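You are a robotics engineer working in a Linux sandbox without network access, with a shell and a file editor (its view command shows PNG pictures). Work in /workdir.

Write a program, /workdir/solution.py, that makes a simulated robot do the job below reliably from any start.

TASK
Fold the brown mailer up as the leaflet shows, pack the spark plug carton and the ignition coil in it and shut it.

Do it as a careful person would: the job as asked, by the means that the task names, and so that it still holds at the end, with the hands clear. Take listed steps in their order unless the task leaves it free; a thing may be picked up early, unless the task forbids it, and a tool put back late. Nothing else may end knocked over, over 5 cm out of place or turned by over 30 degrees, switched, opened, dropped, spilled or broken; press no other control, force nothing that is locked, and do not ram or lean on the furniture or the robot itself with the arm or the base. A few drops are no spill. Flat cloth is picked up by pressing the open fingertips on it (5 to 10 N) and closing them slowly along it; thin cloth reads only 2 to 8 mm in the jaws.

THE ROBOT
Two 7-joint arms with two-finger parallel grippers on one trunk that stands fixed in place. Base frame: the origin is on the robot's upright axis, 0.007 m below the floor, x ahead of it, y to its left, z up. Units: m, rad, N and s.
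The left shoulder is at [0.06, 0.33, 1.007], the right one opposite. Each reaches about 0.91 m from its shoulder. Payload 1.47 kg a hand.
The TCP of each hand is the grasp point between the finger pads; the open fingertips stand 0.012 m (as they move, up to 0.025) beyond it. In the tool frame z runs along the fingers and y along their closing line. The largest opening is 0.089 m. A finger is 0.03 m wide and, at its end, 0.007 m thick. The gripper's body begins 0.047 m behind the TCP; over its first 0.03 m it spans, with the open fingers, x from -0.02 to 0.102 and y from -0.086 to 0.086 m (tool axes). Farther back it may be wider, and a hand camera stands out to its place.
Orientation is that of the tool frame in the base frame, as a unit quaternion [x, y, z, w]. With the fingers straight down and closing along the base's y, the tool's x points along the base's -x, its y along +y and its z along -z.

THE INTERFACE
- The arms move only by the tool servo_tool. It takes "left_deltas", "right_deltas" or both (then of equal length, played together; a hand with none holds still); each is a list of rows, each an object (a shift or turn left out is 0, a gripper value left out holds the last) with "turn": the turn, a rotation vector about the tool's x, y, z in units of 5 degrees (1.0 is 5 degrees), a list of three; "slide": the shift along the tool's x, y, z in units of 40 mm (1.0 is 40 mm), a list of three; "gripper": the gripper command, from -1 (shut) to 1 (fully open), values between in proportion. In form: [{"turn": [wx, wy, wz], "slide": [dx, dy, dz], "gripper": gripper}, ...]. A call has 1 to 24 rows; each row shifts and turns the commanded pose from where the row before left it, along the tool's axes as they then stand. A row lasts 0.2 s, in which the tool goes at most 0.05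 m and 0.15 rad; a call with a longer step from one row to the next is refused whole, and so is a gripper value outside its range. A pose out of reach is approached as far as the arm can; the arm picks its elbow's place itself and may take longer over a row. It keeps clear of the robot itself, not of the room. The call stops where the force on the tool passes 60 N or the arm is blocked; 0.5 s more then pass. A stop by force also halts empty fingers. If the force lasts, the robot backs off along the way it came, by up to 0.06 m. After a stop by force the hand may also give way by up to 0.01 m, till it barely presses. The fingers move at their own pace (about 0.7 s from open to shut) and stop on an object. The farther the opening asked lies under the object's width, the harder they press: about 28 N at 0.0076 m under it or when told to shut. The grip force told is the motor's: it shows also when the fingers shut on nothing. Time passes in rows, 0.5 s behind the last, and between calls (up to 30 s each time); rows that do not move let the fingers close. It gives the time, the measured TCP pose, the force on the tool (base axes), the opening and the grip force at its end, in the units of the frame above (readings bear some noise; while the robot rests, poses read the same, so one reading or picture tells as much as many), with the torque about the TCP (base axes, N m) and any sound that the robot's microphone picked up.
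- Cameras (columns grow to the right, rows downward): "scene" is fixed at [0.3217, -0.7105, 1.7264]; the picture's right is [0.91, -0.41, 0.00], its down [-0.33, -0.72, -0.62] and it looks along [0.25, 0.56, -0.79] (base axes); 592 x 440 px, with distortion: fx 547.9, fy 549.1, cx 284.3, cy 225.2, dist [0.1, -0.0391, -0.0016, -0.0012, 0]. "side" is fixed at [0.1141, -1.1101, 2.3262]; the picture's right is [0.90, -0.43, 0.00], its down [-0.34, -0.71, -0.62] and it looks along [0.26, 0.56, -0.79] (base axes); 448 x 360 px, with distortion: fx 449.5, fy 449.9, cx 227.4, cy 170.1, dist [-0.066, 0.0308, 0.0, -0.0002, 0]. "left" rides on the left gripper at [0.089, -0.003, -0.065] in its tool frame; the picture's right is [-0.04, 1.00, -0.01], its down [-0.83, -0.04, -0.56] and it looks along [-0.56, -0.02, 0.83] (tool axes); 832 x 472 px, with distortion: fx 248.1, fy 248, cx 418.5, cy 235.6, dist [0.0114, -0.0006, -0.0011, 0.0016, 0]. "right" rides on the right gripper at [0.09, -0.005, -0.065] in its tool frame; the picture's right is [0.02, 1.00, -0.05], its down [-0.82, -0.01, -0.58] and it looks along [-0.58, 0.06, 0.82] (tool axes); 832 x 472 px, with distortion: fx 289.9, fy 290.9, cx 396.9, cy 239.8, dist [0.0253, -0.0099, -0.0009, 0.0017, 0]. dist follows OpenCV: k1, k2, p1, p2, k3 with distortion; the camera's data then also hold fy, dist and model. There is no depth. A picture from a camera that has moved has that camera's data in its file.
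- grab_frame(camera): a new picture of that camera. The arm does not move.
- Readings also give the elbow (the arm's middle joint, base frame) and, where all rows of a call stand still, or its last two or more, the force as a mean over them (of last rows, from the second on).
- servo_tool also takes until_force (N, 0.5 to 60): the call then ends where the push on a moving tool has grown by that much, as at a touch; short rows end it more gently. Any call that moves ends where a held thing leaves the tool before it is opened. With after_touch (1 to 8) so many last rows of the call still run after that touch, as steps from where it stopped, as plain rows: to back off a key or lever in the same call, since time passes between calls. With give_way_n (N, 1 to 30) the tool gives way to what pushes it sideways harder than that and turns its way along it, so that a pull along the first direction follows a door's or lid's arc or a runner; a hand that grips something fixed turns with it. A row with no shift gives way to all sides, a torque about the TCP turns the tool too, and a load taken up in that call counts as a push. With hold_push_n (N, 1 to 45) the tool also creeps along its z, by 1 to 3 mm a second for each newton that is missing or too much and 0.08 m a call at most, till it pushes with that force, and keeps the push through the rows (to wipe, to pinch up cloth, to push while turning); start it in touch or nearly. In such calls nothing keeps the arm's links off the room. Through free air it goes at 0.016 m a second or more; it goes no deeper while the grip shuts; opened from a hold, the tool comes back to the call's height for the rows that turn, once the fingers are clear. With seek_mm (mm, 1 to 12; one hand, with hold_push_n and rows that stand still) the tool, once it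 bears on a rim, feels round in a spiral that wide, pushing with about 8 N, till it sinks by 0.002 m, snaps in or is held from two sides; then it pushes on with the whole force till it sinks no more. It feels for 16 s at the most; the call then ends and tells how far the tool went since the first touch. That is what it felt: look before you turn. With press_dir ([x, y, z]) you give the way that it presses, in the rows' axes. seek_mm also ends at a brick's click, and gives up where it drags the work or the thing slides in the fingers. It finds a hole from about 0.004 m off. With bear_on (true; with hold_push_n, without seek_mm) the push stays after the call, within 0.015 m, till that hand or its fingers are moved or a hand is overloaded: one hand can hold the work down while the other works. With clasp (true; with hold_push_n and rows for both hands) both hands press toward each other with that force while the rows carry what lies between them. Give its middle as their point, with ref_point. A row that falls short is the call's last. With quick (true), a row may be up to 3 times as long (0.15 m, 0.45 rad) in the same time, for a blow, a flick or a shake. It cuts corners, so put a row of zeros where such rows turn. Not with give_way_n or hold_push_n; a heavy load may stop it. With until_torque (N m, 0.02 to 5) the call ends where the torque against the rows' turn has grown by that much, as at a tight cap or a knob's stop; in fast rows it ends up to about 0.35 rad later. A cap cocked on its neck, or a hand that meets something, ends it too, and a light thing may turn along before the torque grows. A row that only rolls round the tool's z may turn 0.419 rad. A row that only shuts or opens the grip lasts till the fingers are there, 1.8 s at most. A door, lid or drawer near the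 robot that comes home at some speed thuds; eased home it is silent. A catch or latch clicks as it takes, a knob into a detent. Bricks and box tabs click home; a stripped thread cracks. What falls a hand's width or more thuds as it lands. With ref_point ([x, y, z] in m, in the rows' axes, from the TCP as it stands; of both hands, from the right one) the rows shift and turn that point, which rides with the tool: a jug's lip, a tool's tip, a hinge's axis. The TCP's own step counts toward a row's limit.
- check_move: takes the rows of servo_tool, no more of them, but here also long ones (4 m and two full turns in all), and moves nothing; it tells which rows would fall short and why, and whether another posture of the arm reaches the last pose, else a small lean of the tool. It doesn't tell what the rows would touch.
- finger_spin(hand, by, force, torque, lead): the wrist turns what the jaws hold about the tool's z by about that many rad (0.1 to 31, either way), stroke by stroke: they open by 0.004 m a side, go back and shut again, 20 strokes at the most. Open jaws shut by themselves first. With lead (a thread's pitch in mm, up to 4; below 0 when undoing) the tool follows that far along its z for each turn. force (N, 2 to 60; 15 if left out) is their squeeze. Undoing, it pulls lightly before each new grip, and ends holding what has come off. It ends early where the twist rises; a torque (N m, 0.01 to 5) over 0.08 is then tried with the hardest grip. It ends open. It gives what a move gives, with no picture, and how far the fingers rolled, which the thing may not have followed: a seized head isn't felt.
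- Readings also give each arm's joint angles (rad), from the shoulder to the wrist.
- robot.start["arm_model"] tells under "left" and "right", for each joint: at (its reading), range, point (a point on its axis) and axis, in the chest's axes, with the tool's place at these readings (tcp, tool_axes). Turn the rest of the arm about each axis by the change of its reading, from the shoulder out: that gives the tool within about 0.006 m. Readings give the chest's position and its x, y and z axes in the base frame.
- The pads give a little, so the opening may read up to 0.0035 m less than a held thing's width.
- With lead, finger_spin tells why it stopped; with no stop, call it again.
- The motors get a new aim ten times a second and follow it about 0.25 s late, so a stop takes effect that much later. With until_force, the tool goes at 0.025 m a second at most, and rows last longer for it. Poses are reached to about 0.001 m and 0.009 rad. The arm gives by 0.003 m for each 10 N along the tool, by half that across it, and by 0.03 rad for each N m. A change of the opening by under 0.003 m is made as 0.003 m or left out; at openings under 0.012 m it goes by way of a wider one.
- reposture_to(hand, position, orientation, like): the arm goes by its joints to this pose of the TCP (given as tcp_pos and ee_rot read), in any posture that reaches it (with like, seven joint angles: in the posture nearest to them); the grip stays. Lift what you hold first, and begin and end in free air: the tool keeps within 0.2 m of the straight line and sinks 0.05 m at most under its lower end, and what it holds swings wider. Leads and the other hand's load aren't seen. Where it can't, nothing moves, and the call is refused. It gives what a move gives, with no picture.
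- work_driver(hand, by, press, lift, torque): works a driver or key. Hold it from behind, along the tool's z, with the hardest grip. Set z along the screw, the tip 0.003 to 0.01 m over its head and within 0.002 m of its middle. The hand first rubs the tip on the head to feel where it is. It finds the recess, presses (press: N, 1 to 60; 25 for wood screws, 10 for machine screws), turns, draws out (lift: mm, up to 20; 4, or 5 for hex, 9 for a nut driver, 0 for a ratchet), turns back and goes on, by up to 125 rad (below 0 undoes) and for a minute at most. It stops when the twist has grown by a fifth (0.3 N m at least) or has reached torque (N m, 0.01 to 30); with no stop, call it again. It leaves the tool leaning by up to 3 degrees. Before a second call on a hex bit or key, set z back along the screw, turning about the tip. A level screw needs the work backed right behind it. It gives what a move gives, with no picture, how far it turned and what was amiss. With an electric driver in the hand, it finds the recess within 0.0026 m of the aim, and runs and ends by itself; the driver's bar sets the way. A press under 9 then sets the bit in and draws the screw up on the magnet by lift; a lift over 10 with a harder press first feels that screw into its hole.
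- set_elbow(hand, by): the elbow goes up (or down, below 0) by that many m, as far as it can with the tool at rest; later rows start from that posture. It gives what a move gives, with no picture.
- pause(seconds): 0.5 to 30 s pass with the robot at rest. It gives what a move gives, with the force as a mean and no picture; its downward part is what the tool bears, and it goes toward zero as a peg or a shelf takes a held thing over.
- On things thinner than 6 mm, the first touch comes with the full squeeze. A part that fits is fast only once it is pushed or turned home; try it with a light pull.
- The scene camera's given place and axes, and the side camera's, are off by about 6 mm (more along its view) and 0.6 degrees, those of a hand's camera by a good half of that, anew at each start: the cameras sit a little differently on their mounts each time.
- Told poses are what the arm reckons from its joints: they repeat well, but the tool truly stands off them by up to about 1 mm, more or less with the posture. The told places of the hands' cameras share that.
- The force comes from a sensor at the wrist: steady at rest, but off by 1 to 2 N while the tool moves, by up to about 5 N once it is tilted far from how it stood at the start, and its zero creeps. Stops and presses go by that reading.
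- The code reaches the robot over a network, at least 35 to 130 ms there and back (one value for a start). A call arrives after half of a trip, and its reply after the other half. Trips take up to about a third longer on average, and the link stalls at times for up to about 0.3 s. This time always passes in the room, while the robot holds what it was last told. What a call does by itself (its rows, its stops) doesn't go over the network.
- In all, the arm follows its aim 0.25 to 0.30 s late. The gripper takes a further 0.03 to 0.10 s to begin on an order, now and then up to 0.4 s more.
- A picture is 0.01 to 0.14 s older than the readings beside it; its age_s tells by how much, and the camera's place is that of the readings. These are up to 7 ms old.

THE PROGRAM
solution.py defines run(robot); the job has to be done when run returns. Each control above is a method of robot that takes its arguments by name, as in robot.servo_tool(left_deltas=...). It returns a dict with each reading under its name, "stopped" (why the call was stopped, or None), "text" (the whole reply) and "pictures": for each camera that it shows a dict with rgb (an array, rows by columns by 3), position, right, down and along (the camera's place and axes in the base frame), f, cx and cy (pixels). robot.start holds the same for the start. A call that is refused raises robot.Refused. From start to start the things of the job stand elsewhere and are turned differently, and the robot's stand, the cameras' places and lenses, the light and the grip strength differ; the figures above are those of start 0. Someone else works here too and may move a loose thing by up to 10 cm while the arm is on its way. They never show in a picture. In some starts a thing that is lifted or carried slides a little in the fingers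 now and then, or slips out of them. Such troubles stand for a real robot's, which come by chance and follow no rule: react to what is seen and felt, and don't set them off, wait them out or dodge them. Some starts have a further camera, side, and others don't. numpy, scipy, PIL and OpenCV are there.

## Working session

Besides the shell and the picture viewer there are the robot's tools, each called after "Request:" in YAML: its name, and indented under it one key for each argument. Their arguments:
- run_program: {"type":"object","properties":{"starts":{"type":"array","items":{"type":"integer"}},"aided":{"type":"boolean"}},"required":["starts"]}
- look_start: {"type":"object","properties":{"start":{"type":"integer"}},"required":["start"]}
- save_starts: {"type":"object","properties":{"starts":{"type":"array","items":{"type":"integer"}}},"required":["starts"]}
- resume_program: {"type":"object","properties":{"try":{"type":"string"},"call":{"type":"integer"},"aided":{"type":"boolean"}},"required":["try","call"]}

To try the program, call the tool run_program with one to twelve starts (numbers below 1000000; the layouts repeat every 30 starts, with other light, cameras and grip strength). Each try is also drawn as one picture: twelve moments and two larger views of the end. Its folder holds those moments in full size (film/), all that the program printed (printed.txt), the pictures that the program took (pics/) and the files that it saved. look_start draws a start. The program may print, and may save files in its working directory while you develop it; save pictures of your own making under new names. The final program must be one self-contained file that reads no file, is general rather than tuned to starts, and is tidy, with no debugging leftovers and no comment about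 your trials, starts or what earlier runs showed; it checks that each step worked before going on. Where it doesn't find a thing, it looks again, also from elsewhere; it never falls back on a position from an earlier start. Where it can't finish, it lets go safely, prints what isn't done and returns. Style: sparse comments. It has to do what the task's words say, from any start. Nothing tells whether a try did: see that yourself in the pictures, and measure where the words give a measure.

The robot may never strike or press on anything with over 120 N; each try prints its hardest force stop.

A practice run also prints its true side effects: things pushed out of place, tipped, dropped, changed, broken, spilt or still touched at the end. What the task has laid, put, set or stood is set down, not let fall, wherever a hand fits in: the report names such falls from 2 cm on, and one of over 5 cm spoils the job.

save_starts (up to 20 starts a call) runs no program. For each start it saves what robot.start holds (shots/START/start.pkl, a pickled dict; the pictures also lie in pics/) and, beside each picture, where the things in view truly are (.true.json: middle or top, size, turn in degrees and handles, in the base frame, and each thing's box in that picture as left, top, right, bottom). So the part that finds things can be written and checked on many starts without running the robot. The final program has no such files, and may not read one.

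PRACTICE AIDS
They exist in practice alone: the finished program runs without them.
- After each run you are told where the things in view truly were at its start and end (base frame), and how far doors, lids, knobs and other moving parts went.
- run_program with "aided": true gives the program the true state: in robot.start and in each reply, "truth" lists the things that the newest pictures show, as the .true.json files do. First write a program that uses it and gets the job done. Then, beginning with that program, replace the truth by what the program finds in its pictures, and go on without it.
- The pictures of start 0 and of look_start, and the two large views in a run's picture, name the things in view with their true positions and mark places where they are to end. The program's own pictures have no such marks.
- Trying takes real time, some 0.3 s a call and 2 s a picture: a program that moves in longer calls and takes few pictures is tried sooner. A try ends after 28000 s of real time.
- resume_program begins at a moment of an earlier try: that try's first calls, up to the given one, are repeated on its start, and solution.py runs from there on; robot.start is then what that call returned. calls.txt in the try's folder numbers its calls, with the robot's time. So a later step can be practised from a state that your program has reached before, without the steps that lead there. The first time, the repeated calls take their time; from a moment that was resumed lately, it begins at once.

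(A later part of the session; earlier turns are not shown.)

```bash
cd /workdir && cat dev/m1_sight.py dev/m1b_push.py
```

```text
def mirrored(half):
    return half + [(-x, y) for x, y in half[::-1]]


def strip(x0, x1, y0, y1):
    return [(x0, -y0), (x1, -y1), (x1, y1), (x0, y0)]


def cut_pattern():
    """Each panel of the flat mailer: the panel it hangs on, its hinge's foot, and its outline."""
    panels = {'base': (None, None, strip(-89.5, 89.5, 56.2, 56.2)),
              'front': ('base', (0, -56.2), mirrored([(5, -101), (11, -110.6), (86.7, -110.6), (86.7, -56.2)])),
              'back': ('base', (0, 56.2), mirrored([(86.7, 56.2), (86.7, 110.6)])),
              'lid': ('back', (0, 110.6), mirrored([(80, 110.6), (80, 220.3)])),
              'tuck': ('lid', (0, 220.3), mirrored([(75, 220.3), (75, 250), (72, 259), (65, 266), (55, 270)]))}
    ear = np.array([(86.7, 58.7), (138, 60.2), (138, 92.5), (112.7, 107), (86.7, 108.5)])
    wing = [(80, 112), (93, 117), (107, 130), (119, 147), (125, 159), (125, 199), (80, 215.5)]
    for s in NAME:
        for name, parent, hinge, outline in (
                ('front ear', 'front', 86.7, ear[::-1] * (1, -1)), ('back ear', 'back', 86.7, ear),
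                ('outer', 'base', 89.5, strip(89.5, 144, 56.2, 56.2)), ('top', ('outer', s), 144, strip(144, 150, 54, 54)),
                ('inner', ('top', s), 150, strip(150, 202, 53.5, 51)), ('wing', 'lid', 80, wing)):
            panels[name, s] = parent, (s * hinge, 0), (np.array(outline) * (s, 1))[::s]
    return panels


def along_outline(outline, spacing):
    """Points on a counter-clockwise outline, with their outward normals."""
    outline = np.array(outline, float)
    points, normals = [], []
    for a, b in zip(outline, np.roll(outline, -1, 0)):
        count = round(np.linalg.norm(b - a) / spacing)
        points += [a + (b - a) * (i + .5) / count for i in range(count)]
        normals += [spin(-90) @ unit(b - a)] * count
    return np.reshape(points, (-1, 2)), np.reshape(normals, (-1, 2))


PANELS = cut_pattern()
SIZES = {'carton': dict(length=88., width=26., height=26.), 'coil': dict(length=60., width=35., height=14.)}


class View:
    """A picture. Its warmth is 0 on the table, about 1 on brown card and 2 on yellow."""

    def __init__(self, picture, mount, tint, hands):
        self.picture, self.mount = picture, mount
        self.light = np.log(cv2.GaussianBlur(np.float32(picture['rgb']), (0, 0), .8) + 6)
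        red, _, blue = np.moveaxis(self.light, -1, 0)
        hidden = np.any([Hand(pose).covers(self.project, red.shape) for pose in hands], 0)
        smooth = np.where(hidden, np.nan, cv2.blur(red - blue, (9, 9)))
        self.tint = np.median(smooth[smooth < np.nanpercentile(smooth, 3) + .1]) if tint is None else tint
        table = abs(smooth - self.tint) < .07
        warmth = (red - blue - self.tint) / .73
        self.dark = np.median(blue[table] if table.mean() > .01 else blue) - blue
        self.bare = np.where(hidden, np.nan, (cv2.blur(warmth, (3, 3)) < .2) & (self.dark < .9))
        self.warmth = np.where(hidden, np.nan, warmth)

    def camera(self):
        told = np.array([self.picture[k] for k in ('right', 'down', 'along')])
        return np.array(self.picture['position']) * 1000 + self.mount[:3] @ told, turn(self.mount[3:]) @ told

    def project(self, points):
        place, R = self.camera()
        x, y, z = np.moveaxis((points - place) @ R.T, -1, 0)
        z = np.where(z > .42 * np.hypot(x, y), z, np.nan)
        x, y = x / z, y / z
        c, r = self.picture, x * x + y * y
        k1, k2, p1, p2, k3 = c['dist']
        return np.stack([c['cx'] + c['f'] * (x * k + 2 * p1 * x * y + p2 * (r + 2 * x * x)),
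                         c['cy'] + c['fy'] * (y * k + 2 * p2 * x * y + p1 * (r + 2 * y * y))], -1)


def sample(image, pixels, outside=np.nan):
    pixels = np.nan_to_num(pixels, nan=-9)
    return ndimage.map_coordinates(image, [pixels[..., 1], pixels[..., 0]], order=1, cval=outside)


class Shape(dict):
    """Flat slabs whose places follow from the named values; it is fitted by its outline against the table."""

    def set_outlines(self, outlines, spacing):
        self.outlines = [np.array(o, float) for o in outlines]
        rims = [along_outline(o, spacing) for o in outlines]
        self.slab = np.concatenate([[i] * len(p) for i, (p, _) in enumerate(rims)]).astype(int)
        self.rim, self.outward = (np.pad(np.vstack(a), ((0, 0), (0, 1))) for a in zip(*rims))

    def place(self):
        return np.array([self['x'], self['y'], self['yaw']])

    def frame(self):
        return Frame([self['x'], self['y'], self['z']], self['yaw'])

    def placed(self, slab, points):
        A, shift = self.slabs()
        return np.einsum('nij,nj->ni', A[slab], points) + shift[slab]

    def covers(self, project, size):
        mask = np.zeros(size, np.uint8)
        for outline, A, shift in zip(self.outlines, *self.slabs()):
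            pixels = project(np.vstack([outline @ A[:, :2].T + shift + z * A[:, 2] for z in (-.5, .5)]))
            pixels = pixels[np.isfinite(pixels[:, 0])]
            if len(pixels):
                cv2.fillConvexPoly(mask, cv2.convexHull(np.int32(pixels.round())), 1)
        return mask

    def silhouette(self, view):
        A = self.slabs()[0][self.slab]
        sight = view.camera()[0] - self.placed(self.slab, self.rim)
        outward = np.einsum('nij,nj->ni', A, self.outward)
        face = -.5 * np.sign((sight * outward).sum(1) * (sight * A[:, :, 2]).sum(1))
        rim = self.rim + np.outer(face, [0, 0, 1])
        points = self.placed(self.slab, rim)
        pixels = view.project(points)
        normal = (view.project(points + 1e-4 * np.cross(outward, A[:, :, 2])) - pixels) @ spin(90)
        normal *= (np.sign((normal * (view.project(points + 1e-3 * outward) - pixels)).sum(1))
                   / np.linalg.norm(normal, axis=1))[:, None]
        keep = sample(np.float32(self.covers(view.project, view.bare.shape)), pixels + 5 * normal) < .1
        return self.slab[keep], rim[keep], pixels[keep], normal[keep]

    def edges(self, view, reach):
        slab, rim, pixels, normal = self.silhouette(view)
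        image, way = self.shows(view), np.arange(-reach, reach + 1.)
        level = sample(image, pixels[:, None] + way[:, None] * normal[:, None]) - .5
        far = np.where((level[:, :-1] > 0) & (level[:, 1:] <= 0), abs(way[1:] - .5), np.inf)
        i, k = np.arange(len(far)), far.argmin(1)
        found = pixels + normal * (way[k] + level[i, k] / (level[i, k] - level[i, k + 1] + 1e-9))[:, None]
        good = np.isfinite(far[i, k]) & (sample(image, found - 3 * normal) > .7) & (sample(view.bare, found + 4 * normal) > .5)
        wrong = ~good & (sample(view.bare, pixels - 3 * normal) > .5)
        return slab[good], rim[good], found[good], normal[good], wrong.sum()

    def agreement(self, views):
        """How many outline points the pictures confirm, and how many they contradict."""
        edges = [self.edges(view, 3) for view in views]
        return sum(len(e[0]) for e in edges), sum(e[4] for e in edges)

    def fit(self, views, spreads, mounts=(), reaches=(14, 8, 4, 3)):
        free = [(self, key, spread) for key, spread in spreads.items()]
        free += [(mount, i, 3 if i < 3 else .4) for mount in mounts for i in range(6)]
        gone = np.zeros(len(free))
        for reach in reaches:
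            edges = [self.edges(view, reach) for view in views]

            def misses():
                return np.concatenate([((view.project(self.placed(*e[:2])) - e[2]) * e[3]).sum(1) for view, e in zip(views, edges)])

            miss, slopes, step = misses(), [], np.zeros(len(free))
            for owner, key, spread in free:
                owner[key] += 1e-3 * spread
                slopes.append(np.nan_to_num(misses() - miss) * 1e3)
                owner[key] -= 1e-3 * spread
            slopes = np.array(slopes)
            for _ in range(5):
                weighted = slopes * .2 / (1 + ((miss + step @ slopes) * 3 / reach) ** 2)
                step = -np.linalg.solve(weighted @ slopes.T + np.eye(len(free)), weighted @ miss + gone)
            for (owner, key, spread), change in zip(free, step):
                owner[key] += change * spread
            gone += step

    def search(self, views, reach, turns, cell=4):
        """Tries every shift within reach at each of these turns, and takes the best."""
        n, start, best = int(reach / cell), dict(self), (-np.inf,)
        wide = n + 320 // cell
        grid = np.stack(np.meshgrid(*[np.arange(-wide, wide + 1) * cell] * 2, [0], indexing='ij'), -1)[:, :, 0]
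        layers = {}
        for yaw in start['yaw'] + np.array(turns):
            self['yaw'], score = yaw, np.zeros((2 * n + 1,) * 2)
            for view in views:
                slab, rim, _, normal = self.silhouette(view)
                points = self.placed(slab, rim) - self.frame().origin
                for side in (-1, 1):
                    for x, y, z in np.int32(((points + side * 7 * normal @ view.camera()[1][:2]) / cell).round()):
                        if (view, z) not in layers:
                            pixels = view.project(grid + self.frame().origin + [0, 0, z * cell])
                            layers[view, z] = sample((self.shows(view) > .7) - np.nan_to_num(view.bare), pixels, 0)
                        score -= side * layers[view, z][wide + x - n:wide + x + n + 1, wide + y - n:wide + y + n + 1]
            best = max(best, (score.max(), yaw, *np.unravel_index(score.argmax(), score.shape)))
        self.update(yaw=best[1], x=start['x'] + (best[2] - n) * cell, y=start['y'] + (best[3] - n) * cell)


class Hand(Shape):
    """The fingers, their linkage, the gripper's body and the camera."""

    def __init__(self, pose):
        self.pose, half = pose, pose[6] / 2
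        fingers = [[(s * y, z) for y, z in ((half - 1, 1), (half + 9, 1), (half + 17, -10), (half + 18, -45), (half - 1, -45))] for s in NAME]
        linkage = mirrored([(half + 19, -30), (half + 50, -50), (half / 2 + 62, -70), (half / 2 + 62, -100)])
        body = mirrored([(62, z) for z in (-78, -100, -120, -320)])
        self.outlines = [np.array(o, float) for o in (*fingers, linkage, body, mirrored([(24, -70), (24, -125)]))]

    def slabs(self):
        R = axes(self.pose)
        return [R[:, [1, 2, 0]] * [1, 1, width] for width in (34, 34, 40, 84, 80)], self.pose[:3] + np.outer([0, 0, 0, -14, 75], R[:, 0])


class Mailer(Shape):
    def __init__(self, **values):
        super().__init__(dict.fromkeys(PANELS, 0.), tipped=False, **values)
        self.set_outlines([outline for _, _, outline in PANELS.values()], 5)
        self.known = None

    def shows(self, view):
        return view.warmth

    def slabs(self):
        if self.known != self:
            R = turn([0, 0, self['yaw']]) @ turn([-self['back'] * self['tipped'], 0, 0])
            places = {None: (R, self.frame().point([0, 56.2, 1.2]) - 56.2 * R[:, 1])}
            for name, (parent, hinge, _) in PANELS.items():
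                R, shift = places[parent]
                if hinge:
                    foot = np.r_[hinge, 0]
                    fold = turn(self[name] * unit([foot[1], -foot[0], 0]))
                    R, shift = R @ fold, shift + R @ (foot - fold @ foot)
                places[name] = R, shift
            self.known = dict(self)
            self.places = np.array([places[n][0] * [1, 1, 2.4] for n in PANELS]), np.array([places[n][1] for n in PANELS])
        return self.places


class Item(Shape):
    def __init__(self, **values):
        super().__init__(values)
        self.set_outlines([strip(-.5, .5, .5, .5)], 1 / 14)

    def shows(self, view):
        return 2.2 * view.warmth + .6 * np.clip(view.dark - .25, 0, 1)

    def slabs(self):
        size = [self['length'], self['width'], self['height']]
        return (turn([0, 0, self['yaw']]) * size)[None], self.frame().point([[0, 0, size[2] / 2]])


class Table:
    """A map of the table top. Its frame stands on the middle of the front edge, with y pointing inward."""
    CELL = 3
    GRID = np.stack(np.meshgrid(np.arange(0, 1400, CELL), np.arange(-1000, 1200, CELL)), -1)

    def __init__(self, views, mailer):
        bare = self.plans(views, mailer['z'], lambda view: view.bare)
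        top = ndimage.binary_opening(np.nansum(bare, 0) > .5 * np.isfinite(bare).sum(0), iterations=4)
        parts, _ = ndimage.label(top | self.under(mailer, 15))
        top &= parts == sample(parts, self.cells(mailer.frame().origin[None]))
        middle, size, yaw = cv2.minAreaRect(np.float32(self.GRID[top]))
        quarters = round((yaw + 90) / 90)
        self.length, self.depth = np.roll(size, quarters)
        self.frame = Frame([*middle, mailer['z']], yaw - 90 * quarters)
        self.frame.origin = self.frame.point([0, -self.depth / 2, 0])

    def cells(self, points):
        return (points[..., :2] - self.GRID[0, 0]) / self.CELL

    def plans(self, views, z, image):
        points = np.dstack([self.GRID, np.full(self.GRID.shape[:2], z)])
        return np.array([sample(image(view), view.project(points)) for view in views])

    def under(self, shape, margin):
        return self.distance_from(shape.covers(self.cells, self.GRID.shape[:2])) <= margin

    def distance_from(self, mask):
        return cv2.distanceTransform(np.uint8(mask == 0), cv2.DIST_L2, 5) * self.CELL

    def across(self, points, axis=0):
        return (points[..., :2] - self.frame.origin[:2]) @ spin(self.frame.yaw)[:, axis]

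    def inside(self, points):
        """How far points lie from the table's nearer end, and behind its front edge."""
        return self.length / 2 - abs(self.across(points)), self.across(points, 1)

    def find_items(self, views, mailer):
        bare = self.plans(views, mailer['z'] + 6, lambda view: view.bare * (view.dark < .75))
        yellow = np.nansum(self.plans(views, mailer['z'] + 12, lambda view: np.sign(view.warmth - 1.3)), 0) > 0
        ends, front = self.inside(self.GRID)
        taken = (np.nansum(bare, 0) < .5) & (ends > 0) & (front > 0) & (front < self.depth) & ~self.under(mailer, 4)
        parts, count = ndimage.label(ndimage.binary_opening(taken, iterations=2))
        items, fixed = {}, np.zeros_like(taken)
        for part in sorted((parts == i for i in range(1, count + 1)), key=np.sum):
            (x, y), size, yaw = cv2.minAreaRect(np.float32(self.GRID[part]))
            if max(size) > 135:
                fixed |= part & (ends > 60)
            elif max(size) > 35 and min(size) > 15 and min(self.inside(np.array([x, y]))) > 20:
                name = 'carton' if yellow[part].mean() > .3 else 'coil'
                item = Item(x=x, y=y, z=mailer['z'], yaw=yaw + 90 * (size[1] > size[0]), **SIZES[name])
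                item.fit(views, dict(x=20, y=20, yaw=20, length=8, width=4, height=2), reaches=(8, 5, 3))
                item.score = np.dot(item.agreement(views), (1, -1))
                if item.score > (items[name].score if name in items else 15):
                    items[name] = item
        self.room = self.distance_from(fixed)
        return items


def turned(v, deg):
    return np.stack([v[..., 0] * cos(deg) - v[..., 1] * sin(deg), v[..., 0] * sin(deg) + v[..., 1] * cos(deg)], -1)


def carried(places, point):
    return places[..., :2] + turned(np.asarray(point, float), places[..., 2])


class Push:
    """Two fingertips push a straight edge of the flat mailer, which slides along an arc that friction sets."""
    BALANCE, SPREAD = np.array([0, 57.]), 125
    EDGES = [(203.5, 0, 180, 53), (172, 52.5, -93, 32), (172, -52.5, 93, 32), (0, -110.6, 90, 80), (48, -110.6, 90, 44),
             (0, 270, -90, 80), (125, 179, 180, 20), (104, 206.7, -110, 20)]
    CORNERS = [(203, 52), (203, -52), (138, -92), (90, -110), (125, 199), (65, 266)]

    def __init__(self, s, edge, offset, slant):
        self.point, self.heading, self.gap = np.array([s * edge[0], edge[1]]), 90 + s * (edge[2] - 90), edge[3]
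        arm = self.point + spin(self.heading) @ [0, offset * self.gap] - self.BALANCE
        force = spin(self.heading + slant)[:, 0]
        rate = (arm[0] * force[1] - arm[1] * force[0] + 1e-3) / self.SPREAD ** 2
        pole = self.BALANCE + spin(90) @ force / rate
        turns = np.degrees(np.arange(0, 170, 12) / np.linalg.norm(self.point - pole)) * np.sign(rate)
        self.way = np.c_[pole - turned(pole, turns), turns]
        self.tip = self.point - 16 * spin(self.heading)[:, 0]

    def places(self, starts):
        return np.dstack([carried(starts[:, None], self.way[:, :2]), starts[:, None, 2] + self.way[:, 2]])

    def possible(self, places, table):
        """The hand that can push as far as each place, or 0."""
        tip, middle = carried(places, self.tip), carried(places, self.BALANCE)
        ends, front = table.inside(middle)
        room = np.minimum(sample(table.room, table.cells(middle), 0), ends)
        fine = (front > np.minimum(70, front[:, :1] - 1)) & (room > np.minimum(250, room[:, :1] - 1)) & (table.inside(tip)[0] > 150)
        nearest = np.min([carried(places, (s * x, y))[..., 0] for s in NAME for x, y in self.CORNERS], 0)
        fine &= nearest > np.minimum(STAND + 10, nearest[:, :1] - 1)
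        for side in (-1, 1):
            finger = carried(places, self.tip + spin(self.heading) @ [0, side * (self.gap / 2 + 3)])
            front = table.inside(finger)[1]
            fine &= (front < -22) | (np.minimum.accumulate(front, 1) > 26) | (np.gradient(front, axis=1) < -3)
            fine &= finger[..., 0] > STAND + 25
        hand = np.zeros(fine.shape, int)
        for s in NAME:
            near = (abs(np.linalg.norm(tip - SHOULDER[s], axis=-1) - 480) < 210) & (s * table.across(tip) > -70)
            hand[np.minimum.accumulate(fine & near, 1)] = s
        hand[:, 0] = 0
        return hand


PUSHES = [Push(s, edge, offset, slant) for edge in Push.EDGES for s in (NAME if edge[0] else [RIGHT])
          for offset in (-.4, 0, .4) for slant in (-12, 0, 12)]


def misplacement(places, goal):
    """Under 1 is near enough; close to the robot's stand there is less play."""
    lifted = carried(goal, (48, -110.6))
    shift = (carried(places, (48, -110.6)) - lifted) @ spin(goal[2]) / [20, np.clip(lifted[0] - STAND - 33, 5, 15)]
    return np.sqrt((shift ** 2).sum(-1) + (wrap(places[..., 2] - goal[2]) / 7) ** 2)


def plan_pushes(start, goal, table, flat):
    """A beam search for the fewest pushes; each is its hand, the push and the places that the mailer passes."""
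    pushes = [push for push in PUSHES if flat or push.point[1] < 100]
    starts, plans, best = start[None], [[]], (np.inf, [])
    for depth in range(9):
        places = np.array([push.places(starts) for push in pushes])
        hands = np.array([push.possible(p, table) for push, p in zip(pushes, places)])
        ends, index = places[hands != 0], np.argwhere(hands)
        if not len(ends):
            break
        miss = misplacement(ends, goal)
        order = np.argsort(miss)
        order = order[np.sort(np.unique(ends[order] // [16, 16, 7] @ [1, 1e3, 1e6], return_index=True)[1])[:300]]
        starts, plans = ends[order], [plans[n] + [(hands[k, n, i], pushes[k], places[k, n, :i + 1].copy())] for k, n, i in index[order]]
        if miss.min() + .25 * depth < best[0]:
            best = miss.min() + .25 * depth, plans[0]
        if miss.min() < .6:
            break
    return best[1]
```

```bash
cd /workdir && cat dev/m2_bench.py; cat dev/dbg.py dev/x_all.py mk.py lg.py lib.py t_look.py t_items.py
```

```text
class Bench:
    """Finds the things on the table and moves them about."""

    def __init__(self, robot):
        self.hands = Hands(robot)
        self.mounts, self.tints = {s: np.zeros(6) for s in NAME}, dict.fromkeys(NAME)
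        self.mailer, self.loose = Mailer(), set()
        self.items, self.packed = {}, {}

    def at(self, s, *args, **options):
        return self.box.pose(s, *args, **options)

    def views(self):
        hands = [self.hands.measured(s) for s in NAME]
        views = [View(self.hands.robot.grab_frame(camera=NAME[s])['pictures'][NAME[s]], self.mounts[s], self.tints[s], hands) for s in NAME]
        self.tints = {s: view.tint for s, view in zip(NAME, views)}
        record(self, 'views', None)  #DBG
        return views

    def tour(self, shift=0):
        views = []
        for az, x, y in ((240, 540, 150), (90, 530, 150), (0, 560, 150)):
            for s in NAME:
                self.hands.swing(s, np.r_[x, shift - s * y, 990, s * (az - 90), 0, 0, 0])
            views += self.views()
        return views

    def survey(self, attempt):
        mailer = self.mailer
        views = self.tour(30 * attempt)
        mailer.update(x=550., y=0., z=742., yaw=0.)
        mailer.search(views[2:], 420, range(-270, 90, 5), 6)
        mailer.fit(views, dict(x=30, y=30, yaw=10, z=30), self.mounts.values(), (24, 14, 8, 4, 3))
        if not self.is_seen(views, .02):
            raise Trouble('no flat mailer is to be seen')
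        self.table = Table(views, mailer)
        self.items = self.table.find_items(views, mailer)
        self.box = mailer.frame()
        self.mind_wall()
        mailer['z'] = np.mean([self.feel_table(s) for s in NAME])
        mailer.fit(views, dict(x=30, y=30, yaw=10), self.mounts.values())
        self.table = Table(views, mailer)
        self.items = self.table.find_items(views, mailer)

    def mind_wall(self):
        self.hands.room = lambda points: self.table.length / 2 + self.table.across(points)
        self.hands.free_height = self.mailer['z'] + 125

    def free_spot(self, s, near, taken, clear):
        table = self.table
        ends, front = table.inside(table.GRID)
        reach = np.linalg.norm(table.GRID - SHOULDER[s], axis=-1)
        short = np.max([clear - table.distance_from(taken), 110 - ends, 70 - front, 140 - table.room, reach - 660, 300 - reach], 0)
        cost = 50 * np.maximum(short, 0) + np.linalg.norm(table.GRID - table.frame.point([s * near[0], near[1], 0])[:2], axis=-1)
        return table.GRID.reshape(-1, 2)[cost.argmin()]

    def feel_table(self, s):
        hands = self.hands
        taken = np.any([self.table.under(thing, 0) for thing in (self.mailer, *self.items.values())], 0)
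        spot = self.free_spot(s, (230, 90), taken, 40)
        at = lambda z: np.r_[spot, self.mailer['z'] + z, 0, 0, 0, 0]
        hands.swing(s, at(150))
        hands.go(s, at(70))
        view = self.views()[s == LEFT]
        if sample(view.bare, view.project(at(0)[:3] + [[-15, 0, 0], [15, 0, 0]])).min() < .5:
            raise Trouble('something lies where the table was to be felt')
        hands.go(s, at(14))
        missed = hands.go(s, at(-14), speed=10, until_force=3)
        z = hands.measured(s)[2] + .3 * hands.read(s, 'wrist_force')[2]
        log('table', z, 'seen', self.mailer['z'])  #DBG
        hands.go(s, at(180))
        if missed:
            raise Trouble('the table top was not felt')
        return z

    def is_seen(self, views, share):
        good, wrong = self.mailer.agreement(views)
        return good >= 30 and wrong <= 8 + share * good

    def look(self):
        """Brings the mailer's place up to date, and tells how far it has moved."""
        mailer, views = self.mailer, self.views()
        before, self.seen, fits = dict(mailer), views, []
        for searching in (False, True):
            for tipped in (False, True)[:1 + (8 < before['back'] < 45)]:
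                mailer.update(before, tipped=tipped)
                if searching:
                    mailer.search(views, 140, range(-48, 49, 4))
                mailer.fit(views, dict.fromkeys(self.loose, 6) | dict(x=10, y=10, yaw=5))
                fits.append((np.dot(mailer.agreement(views), (1, -2)), len(fits), dict(mailer)))
            mailer.update(max(fits)[2])
            if self.is_seen(views, .05 + .1 * searching):
                mailer['yaw'] = wrap(mailer['yaw'] + 90) - 90
                self.box = mailer.frame()
                return np.hypot(mailer['x'] - before['x'], mailer['y'] - before['y']) + 2 * abs(wrap(mailer['yaw'] - before['yaw']))
        mailer.update(before)
        raise Trouble('the mailer is not seen where it should be')

    def confirm(self, within=12):
        if self.look() > within:
            raise Trouble('the mailer has moved')

    def parked(self, s, az=0):
        return self.at(s, (240, -10, 150), az, (10, 0))

    def park(self, worker=None, az=180):
        for s in NAME:
            self.hands.swing(s, self.parked(s, az * (s == worker)))

    def stand_back(self):
        depth = np.clip(550 - self.table.frame.origin[0], 40, 200)
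        for s in NAME:
            self.hands.swing(s, self.table.frame.pose(s, (300, depth, 200), 0, (5, 0)))

    def work_place(self, overhang):
        """The front wall is lifted where it overhangs the table's edge; the rest is done farther in."""
        frame, half = self.table.frame, self.table.length / 2
        across = np.clip(self.table.across(np.array([500, 0])), 530 - half, half - 465)
        edge = frame.point([across, 0, 0])[0]
        depth = max(np.clip(520 - edge, 45, 80), STAND + 149 - edge) if overhang else np.clip(550 - edge, 76, 260)
        return np.r_[frame.point([across, depth, 0])[:2], frame.yaw]

    def find_items(self):
        for shift in (0, 60, -60):
            self.stand_back()
            self.items = self.table.find_items(self.tour(shift), self.mailer)
            if set(self.items) | set(self.packed) == set(SIZES):
                break
        self.stand_back()

    def strain(self, s, pose):
        """How much a pose lacks in reach, or in room toward the table's ends."""
        parts = pose[:3] + [[0, 0, -271], [89, 0, -90], [0, 86, -80], [0, -86, -80]] @ axes(pose).T
        reach = np.linalg.norm(parts[0, :2] - SHOULDER[s])
        inward = pose[4:6] @ unit(SHOULDER[s] - pose[:2])
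        twist = abs(pose[3] - bearing(pose[:2] - SHOULDER[s]))
        lacks = [reach - 690, 290 - reach, 3 * (inward - 12), 3 * (twist - 145), -70 - s * self.table.across(pose)]
        return np.maximum(np.r_[lacks, [105, 45, 15, 15] - self.table.inside(parts)[0]], 0).sum()

    def grip_pose(self, s, centre, az, lean, gap):
        outward = bearing(centre - SHOULDER[s])
        z = self.mailer['z'] + 6.5 + 15 * abs(sin(lean[0])) + gap / 2 * abs(sin(lean[1]))
        return np.r_[centre, z, outward + wrap(az - outward), spin(az) @ lean, gap]

    def choose_grip(self, item):
        options = [(s, turned_by, (along, across)) for s in NAME for turned_by in (0, 180)
                   for along in range(-30, 31, 10) for across in (-12, 0, 12)]
        return min(options, key=lambda o: self.strain(o[0], self.grip_pose(o[0], item.place()[:2], item['yaw'] + o[1], o[2], 50))
                   + .1 * abs(o[2][0] - 10) + abs(o[2][1]) + 4 * (o[2] != (10, 0)))

    def pick(self, name):
        hands = self.hands
        if name not in self.items:
            self.find_items()
        if name not in self.items:
            raise Trouble(f'the {name} is not to be seen')
        item = self.items.pop(name)
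        s, turned_by, lean = self.choose_grip(item)
        at = lambda z, gap: self.grip_pose(s, item.place()[:2], item['yaw'] + turned_by, lean, gap) + [0, 0, z, 0, 0, 0, 0]
        hands.swing(s, at(150, OPEN))
        views = self.views()
        hands.go(s, at(55, OPEN))
        views += self.views()
        item.fit(views, dict(x=10, y=10, yaw=10, length=5, width=4, height=2))
        good, wrong = item.agreement(views)
        log('item', name, np.array(list(item.values())), good, wrong, s, lean)  #DBG
        if good < 25 or wrong > .4 * good:
            raise Trouble(f'the {name} has moved')
        width = item['width'] + 14 * (name == 'coil')
        wide = min(width + 26, OPEN)
        hands.go(s, at(32, wide))
        if not hands.go(s, at(0, wide), until_force=6):
            raise Trouble(f'the fingers came down on the {name}')
        for gap in np.arange(width + 3, 12, -3.1):
            hands.go(s, np.r_[hands.pose[s][:6], gap], settle=1)
            if hands.read(s, 'grip_force') > 6:
                break
        else:
            raise Trouble(f'the {name} is not between the fingers')
        log('grip', gap, hands.measured(s)[6], hands.read(s, 'grip_force'))  #DBG
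        hands.carrying = True
        hands.go(s, hands.raised(s, 36), speed=80)
        return s, item, lean

    def set_down(self, s, pose):
        hands = self.hands
        hands.go(s, pose - [0, 0, 2, 0, 0, 0, 0], speed=20, until_force=3)
        hands.carrying = False
        hands.go(s, hands.pose[s] + [0, 0, 0, 0, 0, 0, 13], settle=2)
        hands.go(s, hands.raised(s, 75), speed=100)

    def move_aside(self, name, taken):
        s, item, lean = self.pick(name)
        self.put_aside(s, name, item, lean, taken)

    def put_aside(self, s, name, item, lean, taken):
        hands = self.hands
        taken = np.any([taken] + [self.table.under(other, 20) for other in self.items.values()], 0)
        spot = self.free_spot(s, (340, 150), taken, 75)
        at = lambda az, lean: self.grip_pose(s, spot, az, lean, hands.pose[s][6])
        az = min(range(0, 360, 15), key=lambda az: self.strain(s, at(az, lean)) + self.strain(s, at(az, (10, 0)))
                 + .02 * abs(at(az, lean)[3] - hands.pose[s][3]))
        pose = np.r_[spot, hands.pose[s][2], at(az, lean)[3:]]
        hands.go(s, pose, pose - [0, 0, 24, 0, 0, 0, 0], speed=120)
        self.set_down(s, hands.raised(s, -12))
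        hands.go(s, hands.raised(s, 100))
        item.update(x=spot[0] * 1., y=spot[1] * 1., yaw=az * 1.)
        self.items[name] = item
        self.stand_back()

    def swept(self, plan):
        """The part of the table that the pushes and the folding need."""
        table, ghost = self.table, Mailer(z=0)
        taken = np.zeros(table.GRID.shape[:2], np.uint8)
        areas = [(place, strip(-x, x, y, y)) for x, y in ((275, 45), (205, 60), (170, 125))
                 for place in np.linspace(self.work_place(True), self.work_place(False), 6)[-1 if x > 205 else 0:]]
        for _, push, places in plan:
            for place in places:
                ghost.update(x=place[0], y=place[1], yaw=place[2])
                taken |= ghost.covers(table.cells, taken.shape)
                areas.append((place, push.tip + turned(np.array(strip(-25, 25, *[push.gap / 2 + 15] * 2)), push.heading)))
        for place, corners in areas:
            cv2.fillConvexPoly(taken, np.int32(table.cells(carried(place, corners))), 1)
        return taken > 0

    def push(self, s, push, count):
        hands, mailer = self.hands, self.mailer

        def way():
            places = push.places(mailer.place()[None])[0, :count]
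            tips = carried(places, push.tip)
            az = places[:, 2] + push.heading
            az -= 180 * round((az.mean() - bearing(tips.mean(0) - SHOULDER[s])) / 180)
            poses = [np.r_[tip, mailer['z'] - 1.3, a, 0, 0, push.gap] for tip, a in zip(tips, az)]
            return [poses[0] - np.r_[7 * spin(places[0, 2] + push.heading)[:, 0], 0, 0, 0, 0, 0]] + poses

        above = lambda z: way()[0] + [0, 0, z, 0, 0, 0, 0]
        hands.swing(s, above(135))
        hands.go(s, above(50))
        if self.look() < 8:
            hands.go(s, above(9))
            hands.go(s, *way(), until_force=14)
            mailer.update(zip(('x', 'y', 'yaw'), push.places(mailer.place()[None])[0, count - 1]))
        hands.go(s, hands.raised(s, 100))

    def place_blank(self):
        goal = self.work_place(True)
        for _ in range(20):
            self.stand_back()
            self.look()
            gone = [name for name, item in self.items.items() if np.dot(item.agreement(self.seen), (1, -1)) < -5]
            if gone or len(self.items) < len(SIZES):
                self.find_items()
                self.look()
            there = misplacement(self.mailer.place(), goal) < 1
            plan = [] if there else plan_pushes(self.mailer.place(), goal, self.table, self.mailer['back'] < 3)
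            log('plan', [(s, p.point.tolist(), np.round(w[-1]).tolist()) for s, p, w in plan[:1]], len(plan))  #DBG
            taken = self.swept(plan)
            in_way = [name for name, item in self.items.items() if (self.table.under(item, 14) & taken).any()]
            if in_way:
                self.move_aside(in_way[0], taken | self.table.under(self.mailer, 0))
            elif there:
                return
            elif plan:
                self.push(*plan[0][:2], len(plan[0][2]))
            else:
                break
        raise Trouble('the flat mailer could not be brought to the table\'s edge')


import pickle, traceback
LOG, TR, REC = open('log.txt', 'w'), open('trace.txt', 'w'), open('looks.pkl', 'wb')
JOB = []
def log(*a):
    print(*[np.round(x, 1).tolist() if isinstance(x, (np.ndarray, float, np.number)) else x for x in a], file=LOG); LOG.flush()
def trace(h, ways, options):
    r = h.reply
    ex = [l for l in r['text'].split('\n') if not l.startswith(('clock', 'left_', 'right_', 'chest', 'stops so', 'left joints', 'right joints'))]
    ex = [l for l in ex if 'force on the tool changed' not in l and ('left the tool' not in l or h.carrying)]
    if ex: log('  !', r['clock'], ex)
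    b = JOB[0].box if JOB and getattr(JOB[0], 'box', None) else Frame([0, 0, 0], 0)
    f = lambda v, n=0: ' '.join('%.*f' % (n, x) for x in v)
    for s in ways:
        m = h.measured(s)
        print(h.robot.n, '%.1f' % r['clock'], NAME[s][0], 'tip', f(b.local(m[:3]), 1), '| err', f((m - h.pose[s])[:3] @ turn([0, 0, b.yaw]), 1), f((m - h.pose[s])[3:6]), '| F', f(h.read(s, 'wrist_force') @ turn([0, 0, b.yaw]), 1),
              '| w %.1f' % m[6], '| q', f(h.read(s, 'joint angles'), 1), '| el %.2f' % h.read(s, 'elbow')[1], 'STOP' if r['stopped'] else '', 'R' * (options == 'R'), file=TR)
    TR.flush()
TRUE = {'front': 'front wall', 'back': 'back wall', 'lid': 'lid', 'tuck': 'tuck flap'}
for _s in NAME:
    for _k, _n in (('front ear',) * 2, ('back ear',) * 2, ('outer', 'outer wall'), ('top', 'wall top'), ('inner', 'inner wall'), ('wing', 'lid wing')):
        TRUE[_k, _s] = NAME[_s] + ' ' + _n
short = lambda n: ''.join(w[0] for w in n.split())
class Counter:
    def __init__(self, robot, n=0): self.r = robot; self.n = n; self.pics = 0; self.start = robot.start; self.Refused = robot.Refused; self.T = {}; self.fresh = {}; self.note(robot.start)
    def note(self, r):
        if r.get('truth'):
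            new = {t['name'].replace('brown mailer ', ''): t for t in r['truth']}
            self.T.update(new); self.fresh.update(new)
    def __getattr__(self, k):
        def f(**a):
            self.n += 1; self.pics += k == 'grab_frame'
            r = getattr(self.r, k)(**a)
            if k == 'grab_frame': self.note(r)
            else: self.fresh = {}
            return r
        return f
SAID = {}
def truth(job, tag='', cams=('scene',)):
    r = job.hands.robot
    if not r.T or not hasattr(job, 'box'): return
    for c in cams: r.grab_frame(camera=c)
    A = {short(n): t['now'] for n, t in r.fresh.items() if t.get('now') is not None and abs(t['now'] - SAID.get(short(n), 0)) > 2}
    SAID.update(A); m = r.T['brown mailer']
    log('  ', tag, r.n, 'off', job.box.local(np.array(m['centre']) * 1000) - [0, 0, 1.2], wrap(m['yaw'] - job.box.yaw), m.get('tilt') or '', ' '.join('%s=%.0f' % kv for kv in sorted(A.items())))
def state(job):
    return dict(tints={s: t and float(t) for s, t in job.tints.items()}, hands=[job.hands.measured(s).tolist() for s in NAME], mailer=dict(job.mailer), loose=set(job.loose), mounts={s: m.tolist() for s, m in job.mounts.items()}, items={n: dict(i) for n, i in job.items.items()}, packed=dict(job.packed),
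                table=(job.table.frame.origin.tolist(), job.table.frame.yaw, job.table.length, job.table.depth) if hasattr(job, 'table') else None)
def record(job, kind, before, **more):
    r = job.hands.robot
    pickle.dump(dict(kind=kind, call=r.n, pics=r.pics, before=before, after=state(job), truth=dict(r.T), fresh=list(r.fresh), **more), REC); REC.flush()
_look = Bench.look
def look(self):
    before = state(self)
    try:
        moved = _look(self)
    except Trouble:
        r = self.hands.robot
        if not r.T: raise
        m = r.T['brown mailer']; moved = 0; log('LOOKFAIL', r.n)
        self.mailer.update(x=m['centre'][0] * 1000, y=m['centre'][1] * 1000, yaw=wrap(m['yaw'] + 90.) - 90); self.box = self.mailer.frame()
        self.mailer.update({k: r.fresh[TRUE[k]]['now'] for k in self.loose if TRUE[k] in r.fresh})
    finally:
        record(self, 'look', before, by=traceback.extract_stack()[-2].name)
    truth(self, 'look %.0f %d/%d' % (moved, *self.mailer.agreement(self.seen)), ())
    return moved
Bench.look = look
def restore(job, st):
    job.mailer.update(st['mailer']); job.loose = st['loose']; job.tints = st.get('tints', job.tints); job.packed = st['packed']; job.box = job.mailer.frame()
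    for s in NAME: job.mounts[s][:] = st['mounts'][s]; job.hands.pose[s][6] *= job.hands.pose[s][6] > 3
    job.items = {n: Item(**v) for n, v in st['items'].items()}
    t = job.table = Table.__new__(Table); t.frame = Frame(*st['table'][:2]); t.length, t.depth = st['table'][2:]
    t.room = np.float32(np.maximum(450 - t.inside(t.GRID)[1], 0))
    job.mind_wall()
def measure(self, panel):
    before = state(self)
    r = self.hands.robot
    r.grab_frame(camera='scene')
    self.look()
    record(self, 'measure', before, panel=panel)
    log('   measure', panel, 'fit', self.mailer[panel], 'true', r.T[TRUE[panel]]['now'], '' if TRUE[panel] in r.fresh else 'STALE')
    if TRUE[panel] in r.fresh: self.mailer[panel] = r.T[TRUE[panel]]['now']
Job.measure = measure
def run(robot):
    job = Job(Counter(robot, RESUME['call'] if RESUME else 0)); JOB.append(job)
    if RESUME: restore(job, RESUME['after'])
    for k, (name, stage) in enumerate(job.stages()):
        if RESUME and k < RESUME['k']: continue
        if k >= UNTIL: break
        log('STAGE', k, name, 'call', job.hands.robot.n, 't', job.hands.reply['clock']); record(job, 'stage', None, k=k)
        try: stage(0)
        except Exception as e:
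            log('FAILED', traceback.format_exc()[-600:] if not isinstance(e, Trouble) else e); truth(job, 'failed', ('scene', 'left', 'right')); return
    log('DONE', job.hands.reply['clock'])
"""mk.py main [until] [run stage]: builds a development solution.py"""
import sys,pickle,py_compile,glob
main=sys.argv[1]; until=int(sys.argv[2]) if len(sys.argv)>2 else 99; res=None
def records(d):
    f=open(d+'/looks.pkl','rb')
    while True:
        try: yield pickle.load(f)
        except EOFError: return
if len(sys.argv)>3:
    r=[r for r in records('runs/'+sys.argv[3]) if r['kind']=='stage' and r['k']==int(sys.argv[4])][0]
    res={k:r[k] for k in ('call','k','after')}; print('resume',sys.argv[3],'call',r['call'])
s=''.join(open(f'dev/{f}.py').read() for f in ('m0_motion','m1_sight','m1b_push','m2_bench','m3_fold','dbg'))
open('solution.py','w').write(s+f'RESUME = {res!r}\nUNTIL = {until}\n'+open(f'dev/{main}.py').read()); py_compile.compile('solution.py',doraise=True)
"""lg.py [n|dirs]: compact logs; hides good looks"""
import sys,glob,re,os
a=sys.argv[1:] or ['1']
ds=sorted(glob.glob('/workdir/runs/*'))[-int(a[0]):] if a[0].isdigit() else ['/workdir/runs/'+d for d in a]
os.system('date +%T')
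for d in ds:
    print('\n==',d[14:],end='')
    for l in open(d+'/log.txt'):
        l=l.strip(); m=re.match(r'look (\d+) (\d+)/(\d+) \d+ off \[(.*?)\] (\S+)',l)
        if m:
            if max(abs(float(x)) for x in m[4].split(',')+[m[5]])<2 and int(m[3])<6 and int(m[2])>60: continue
            l=l[:l.index(']')+10]
        if l.startswith(('plan','table','item','grip')): continue
        if l.startswith('STAGE'): w=l.split(); print(f'\nS{w[1]} c{w[-3]} t{w[-1][:-2]}',end=' ')
        else: print('|',re.sub(r"[\[\]',()]",'',l.replace('measure','m'))[:230],end=' ')
import json,glob,os,time,sys
for f in ('m0_motion','m1_sight','m1b_push'):
    if os.path.exists(f'/workdir/dev/{f}.py'): exec(compile(open(f'/workdir/dev/{f}.py').read(),f,'exec'))
def pic(f):
    c=json.load(open(f[:-4]+'.json')); c['rgb']=cv2.imread(f)[...,::-1].copy(); return c
def draw(shapes,v,scale=1):
    im=v.picture['rgb'][...,::-1].copy(); im[np.isnan(v.bare),0]=160; im=cv2.resize(im,None,fx=scale,fy=scale)
    for m in shapes:
        for p in m.silhouette(v)[2]: cv2.circle(im,tuple(np.int32((p+.5)*scale).tolist()),1,(0,0,255),-1)
        for p in m.edges(v,3)[2]: cv2.circle(im,tuple(np.int32((p+.5)*scale).tolist()),1,(0,255,0),-1)
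    return im
def sheet(f,ims,cols):
    h,w=max(i.shape[0] for i in ims),max(i.shape[1] for i in ims)
    ims=[np.pad(i,((0,h-i.shape[0]),(0,w-i.shape[1]),(0,0))) for i in ims]
    while len(ims)%cols: ims.append(ims[0]*0)
    cv2.imwrite(f,np.vstack([np.hstack(ims[i:i+cols]) for i in range(0,len(ims),cols)]))
np.set_printoptions(precision=1,suppress=True,linewidth=170)
import pickle
def records(d):
    f=open(f'/workdir/runs/{d}/looks.pkl','rb'); out=[]
    while True:
        try: out.append(pickle.load(f))
        except EOFError: return out
def files(d):
    no=lambda f:int(os.path.basename(f).split('_')[0]); fs=sorted(glob.glob(f'/workdir/runs/{d}/pics/*.png'),key=no)
    return [f for f in fs if no(f)>0][-sum(1 for l in open(f'/workdir/runs/{d}/calls.txt') if 'grab_frame' in l and int(l.split()[0])>records(d)[0]['call']):]
def views_at(d,r,mounts=None):
    st=r['after']; fs=files(d)[r['pics']-2:r['pics']]
    return [View(pic(f),np.array((mounts or st['mounts'])[s]),st['tints'][s],np.array(st['hands'])) for f,s in zip(fs,NAME)]
def mailer_of(st):
    m=Mailer(); m.update(st['mailer']); return m
"""t_look.py run[:k] ... draws look k (default last) with the state before it, refitted"""
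from lib import *
ims=[]
for a in sys.argv[1:]:
    d,_,k=a.partition(':'); R=[r for r in records(d) if r['kind']=='look']
    r=[r for r in R if r['call']>=int(k)][0] if k else R[-1]
    st=r['before']; V=views_at(d,r); m=mailer_of(st)
    m.fit(V,dict.fromkeys(st['loose'],6)|dict(x=10,y=10,yaw=5)); print(d,r['call'],r['by'],[m.agreement([v]) for v in V],{k:round(m[k]) for k in st['loose']})
    ims+=[draw([m],v,.75) for v in V]
sheet('/tmp/m.png',ims,2)
from lib import *
for d in sys.argv[1:]:
    R=records(d); r1=[r for r in R if r['kind']=='stage'][1]; st=r1['after']; V=sum([views_at(d,r,st['mounts']) for r in R[1:4]],[]); m=mailer_of(st); T=r1['truth']
    tb=Table(V,m); it=tb.find_items(V,m)
    print(d,[(n[:3],np.round(np.r_[i.place()[:2]-np.array(T[k]['centre'][:2])*1000,wrap(2*(i['yaw']-T[k]['yaw']))/2,i['length'],i['width'],i['height'],i.agreement(V)]).astype(int).tolist()) for n,i in it.items() for k in T if k.endswith(n)])
```

```bash
cd /workdir && grep -n "def on_back" -A32 dev/old_m2_v039.py; python3 lg.py 046_start7 | tail -3; awk '$1>=232 && $1<=262' runs/046_start7/trace.txt
```

```text
63:    def on_back(self, s, angle, x=74, radius=195, off=8, az=180, lean=(48, -14)):
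64-        along, normal = np.array([0, cos(angle), sin(angle)]), np.array([0, sin(angle), -cos(angle)])
65-        return self.box.against(s, [x, 56.2, 1.2] + radius * along + off * normal, normal, az, lean)
66-
67-    def raise_back(self, s):
68-        hands = self.hands
69-        hands.go(s, self.parked(s, 180))
70-        hands.elbow_up(s)
71-        hands.go(s, self.at(s, (160, 200, 130), 180, (48, -14)), self.on_back(s, 18, 125, 200))
72-        hands.go(s, self.on_back(s, 18), *[self.on_back(s, a) for a in steps(18, 84, 8)], speed=120, settle=3)
73-        truth(self, 'back up')
74-        hands.go(s, *[self.on_back(s, a) for a in steps(84, 28, 12)])
75-        truth(self, 'back rest')
76-        self.let_go(-s)
77-        self.hold_flap(-s)
78-
79-    def fold_back(self, s, top=152):
80-        hands = self.hands
81-        self.look('held')
82-        hands.go(s, *[self.on_back(s, a) for a in steps(28, 120, 8)], speed=150)
83-        truth(self, 'b120')
84-        hands.go(s, self.on_back(s, 135, 50, 150, 2, 180, (35, 0)), self.on_back(s, 135, 40, 100, 1, 90, (5, 5)),
85-                 self.on_back(s, 135, 40, 45, 1, 90, (0, 5)))
86-        truth(self, 'b135')
87-        hands.go(s, self.on_back(s, top, 40, 30, 1, 90, (0, 5)), speed=40)
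88-        hands.wait(10)
89-        truth(self, 'back over')
90-        hands.go(s, self.on_back(s, 120, 40, 40, 1, 90, (0, 5)), self.at(s, (60, 135, 50), 90, (15, 0)), speed=80)
91-        hands.go(s, self.at(s, (220, 135, 110), 90, (15, 0)))
92-        truth(self, 'back rest')
93-
94-    def on_ear(self, s, end, angle, off=0, z=37):
95-        radius = np.interp(angle, (90, 140), (31, 38))
S2 c210 t369 | look 2 57/0 220 off -0.7 0.4 -0.1 -0.0 | front over 225 off -0.2 4.5 -0.1 1.0  fw=148 lfe=-28 rfe=-28 | look 6 273/0 232 off 0.7 4.9 20.9 -0.3 22  | m front fit 87.0 true 88.0 
S3 c232 t411 | look 3 184/0 237 off -1.3 5.8 20.9 -0.9 22 | look 5 127/2 249 off 0.8 2.3 -0.1 0.4  bw= | back over 259 off 1.6 1.9 0.9 0.3 | m back fit 89.4 true 30.7 STALE 
S4 c268 t477 | look 1 51/3 271 off 0.8 -0.9 0.9 -0.7 | look 1 47/0 274 off 1.2 -0.7 -0.1 0.1 | LOOKFAIL 298 | look 0 102/25 298 off 0.0 0.0 -0.1 0.0  bw= | m back ear 1 fit 0.4 true 0.3 | FAILED the fold stands at 0 degrees | failed 310 off 0.1 0.1 -0.1 -0.4 233 416.0 r tip 240.5 -9.5 149.9 | err 0.5 0.5 -0.1 0 0 -0 | F 1.1 0.1 -0.6 | w 0.0 | q -0.2 0.0 0.2 2.2 0.2 0.9 -1.6 | el -0.33  R
234 417.6 l tip -239.7 -9.5 150.4 | err 0.3 0.5 0.4 -0 0 -0 | F 0.5 -0.1 -0.3 | w 0.0 | q 0.3 0.2 -0.0 1.9 0.2 1.0 1.6 | el 0.30  
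235 419.4 l tip -31.2 14.2 88.2 | err 0.3 0.2 -0.2 -0 -0 -0 | F 0.3 0.3 -0.2 | w 0.0 | q 0.5 0.6 0.1 1.6 0.2 0.8 1.9 | el 0.23  
238 420.9 l tip -31.1 14.2 38.7 | err 0.3 0.2 0.3 0 0 -0 | F 0.1 -0.3 0.0 | w 0.0 | q 0.5 0.7 0.1 1.7 0.3 0.7 1.8 | el 0.22  
239 424.4 l tip -31.1 13.9 5.9 | err 0.3 -0.1 10.5 0 0 -0 | F -0.1 -0.1 -0.3 | w 0.0 | q 0.5 0.7 0.1 1.7 0.3 0.7 1.8 | el 0.22 STOP 
240 426.0 l tip -31.2 14.6 5.1 | err -0.1 0.8 -0.8 -0 -1 0 | F -2.0 -5.9 26.3 | w 0.0 | q 0.5 0.7 0.1 1.7 0.3 0.7 1.8 | el 0.21  
243 428.9 r tip 124.3 251.0 45.4 | err -0.7 -1.3 0.6 -0 -0 -0 | F 1.1 0.2 -0.5 | w 0.0 | q -0.2 1.0 0.3 1.2 0.8 0.8 -2.1 | el -0.38  
244 434.3 r tip 73.4 91.8 194.0 | err -0.6 -0.7 0.6 0 -0 0 | F 1.0 0.7 0.1 | w 0.0 | q -0.3 0.3 0.5 2.0 1.0 0.8 -2.1 | el -0.35  
245 436.7 r tip 73.4 238.1 76.8 | err -0.6 0.6 1.2 0 -0 0 | F 1.0 -0.0 -0.2 | w 0.0 | q -0.2 0.9 0.3 1.3 0.8 0.8 -2.1 | el -0.36  
246 438.3 l tip -34.5 9.7 130.6 | err -3.3 -4.9 -11.6 0 1 -0 | F 0.7 0.5 -0.3 | w 0.0 | q 0.5 0.5 0.0 1.6 0.2 0.9 1.9 | el 0.24  
247 439.8 l tip -171.8 -3.7 86.2 | err -0.5 0.3 -1.7 0 -0 0 | F -0.0 0.3 -0.1 | w 63.9 | q 0.4 0.4 -0.0 1.9 0.3 0.8 1.6 | el 0.28  
250 441.3 l tip -171.4 -4.1 11.0 | err -0.1 -0.1 -1.9 0 -0 0 | F -0.3 0.1 -0.4 | w 63.9 | q 0.3 0.5 0.0 1.9 0.3 0.6 1.5 | el 0.27  
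251 443.0 l tip -171.0 -3.2 5.6 | err 0.3 0.8 10.7 0 -0 0 | F 0.2 0.4 0.8 | w 63.9 | q 0.3 0.6 0.0 1.9 0.3 0.6 1.5 | el 0.26 STOP 
252 444.6 l tip -170.9 -4.0 4.5 | err 0.1 -0.8 -1.2 -0 -1 -0 | F -0.4 -3.6 26.1 | w 67.2 | q 0.3 0.6 0.0 1.9 0.3 0.6 1.5 | el 0.26  
255 447.9 r tip 74.2 -26.1 180.1 | err 0.2 -0.2 1.1 0 -0 -0 | F 1.4 0.1 -0.3 | w 0.0 | q -0.3 -0.1 0.5 2.4 1.3 0.8 -2.3 | el -0.32  
256 452.6 r tip 40.7 32.1 41.4 | err 0.7 0.4 1.1 -0 -0 0 | F 0.5 0.1 -0.4 | w 0.0 | q 0.3 0.6 0.1 1.7 -0.0 0.9 0.5 | el -0.27  
257 453.9 r tip 40.7 25.4 21.4 | err 0.7 0.3 1.2 -0 -0 0 | F 0.5 0.1 -0.2 | w 0.0 | q 0.3 0.6 0.1 1.8 -0.0 0.9 0.5 | el -0.27  
260 467.5 r tip 59.9 124.1 50.6 | err -0.1 -0.9 0.6 0 0 0 | F 0.8 0.2 -0.3 | w 0.0 | q 0.1 0.7 0.2 1.6 0.1 0.8 0.2 | el -0.31  
261 470.7 r tip 239.0 -9.8 151.3 | err -1.0 0.2 1.3 -0 -0 -0 | F 0.7 0.1 -0.4 | w 0.0 | q -0.2 0.0 0.2 2.2 0.2 0.9 -0.0 | el -0.33  
262 471.8 l tip -172.8 -9.5 39.4 | err -1.8 -5.6 -102.3 0 0 0 | F 0.6 0.1 0.1 | w 62.7 | q 0.3 0.5 0.0 2.0 0.3 0.7 1.6 | el 0.27 STOP 
```

```bash
cd /workdir && python3 t_look.py 046_start7:249 046_start28:176
```

```text
046_start7 249 confirm [(57, np.int64(2)), (70, np.int64(0))] {('front ear', 1): -13, 'front': 88, 'back': 31, ('front ear', -1): -13}
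046_start28 176 confirm [(3, np.int64(7)), (17, np.int64(35))] {('front ear', 1): -24, 'front': 91, 'back': 34, ('front ear', -1): -23}
```

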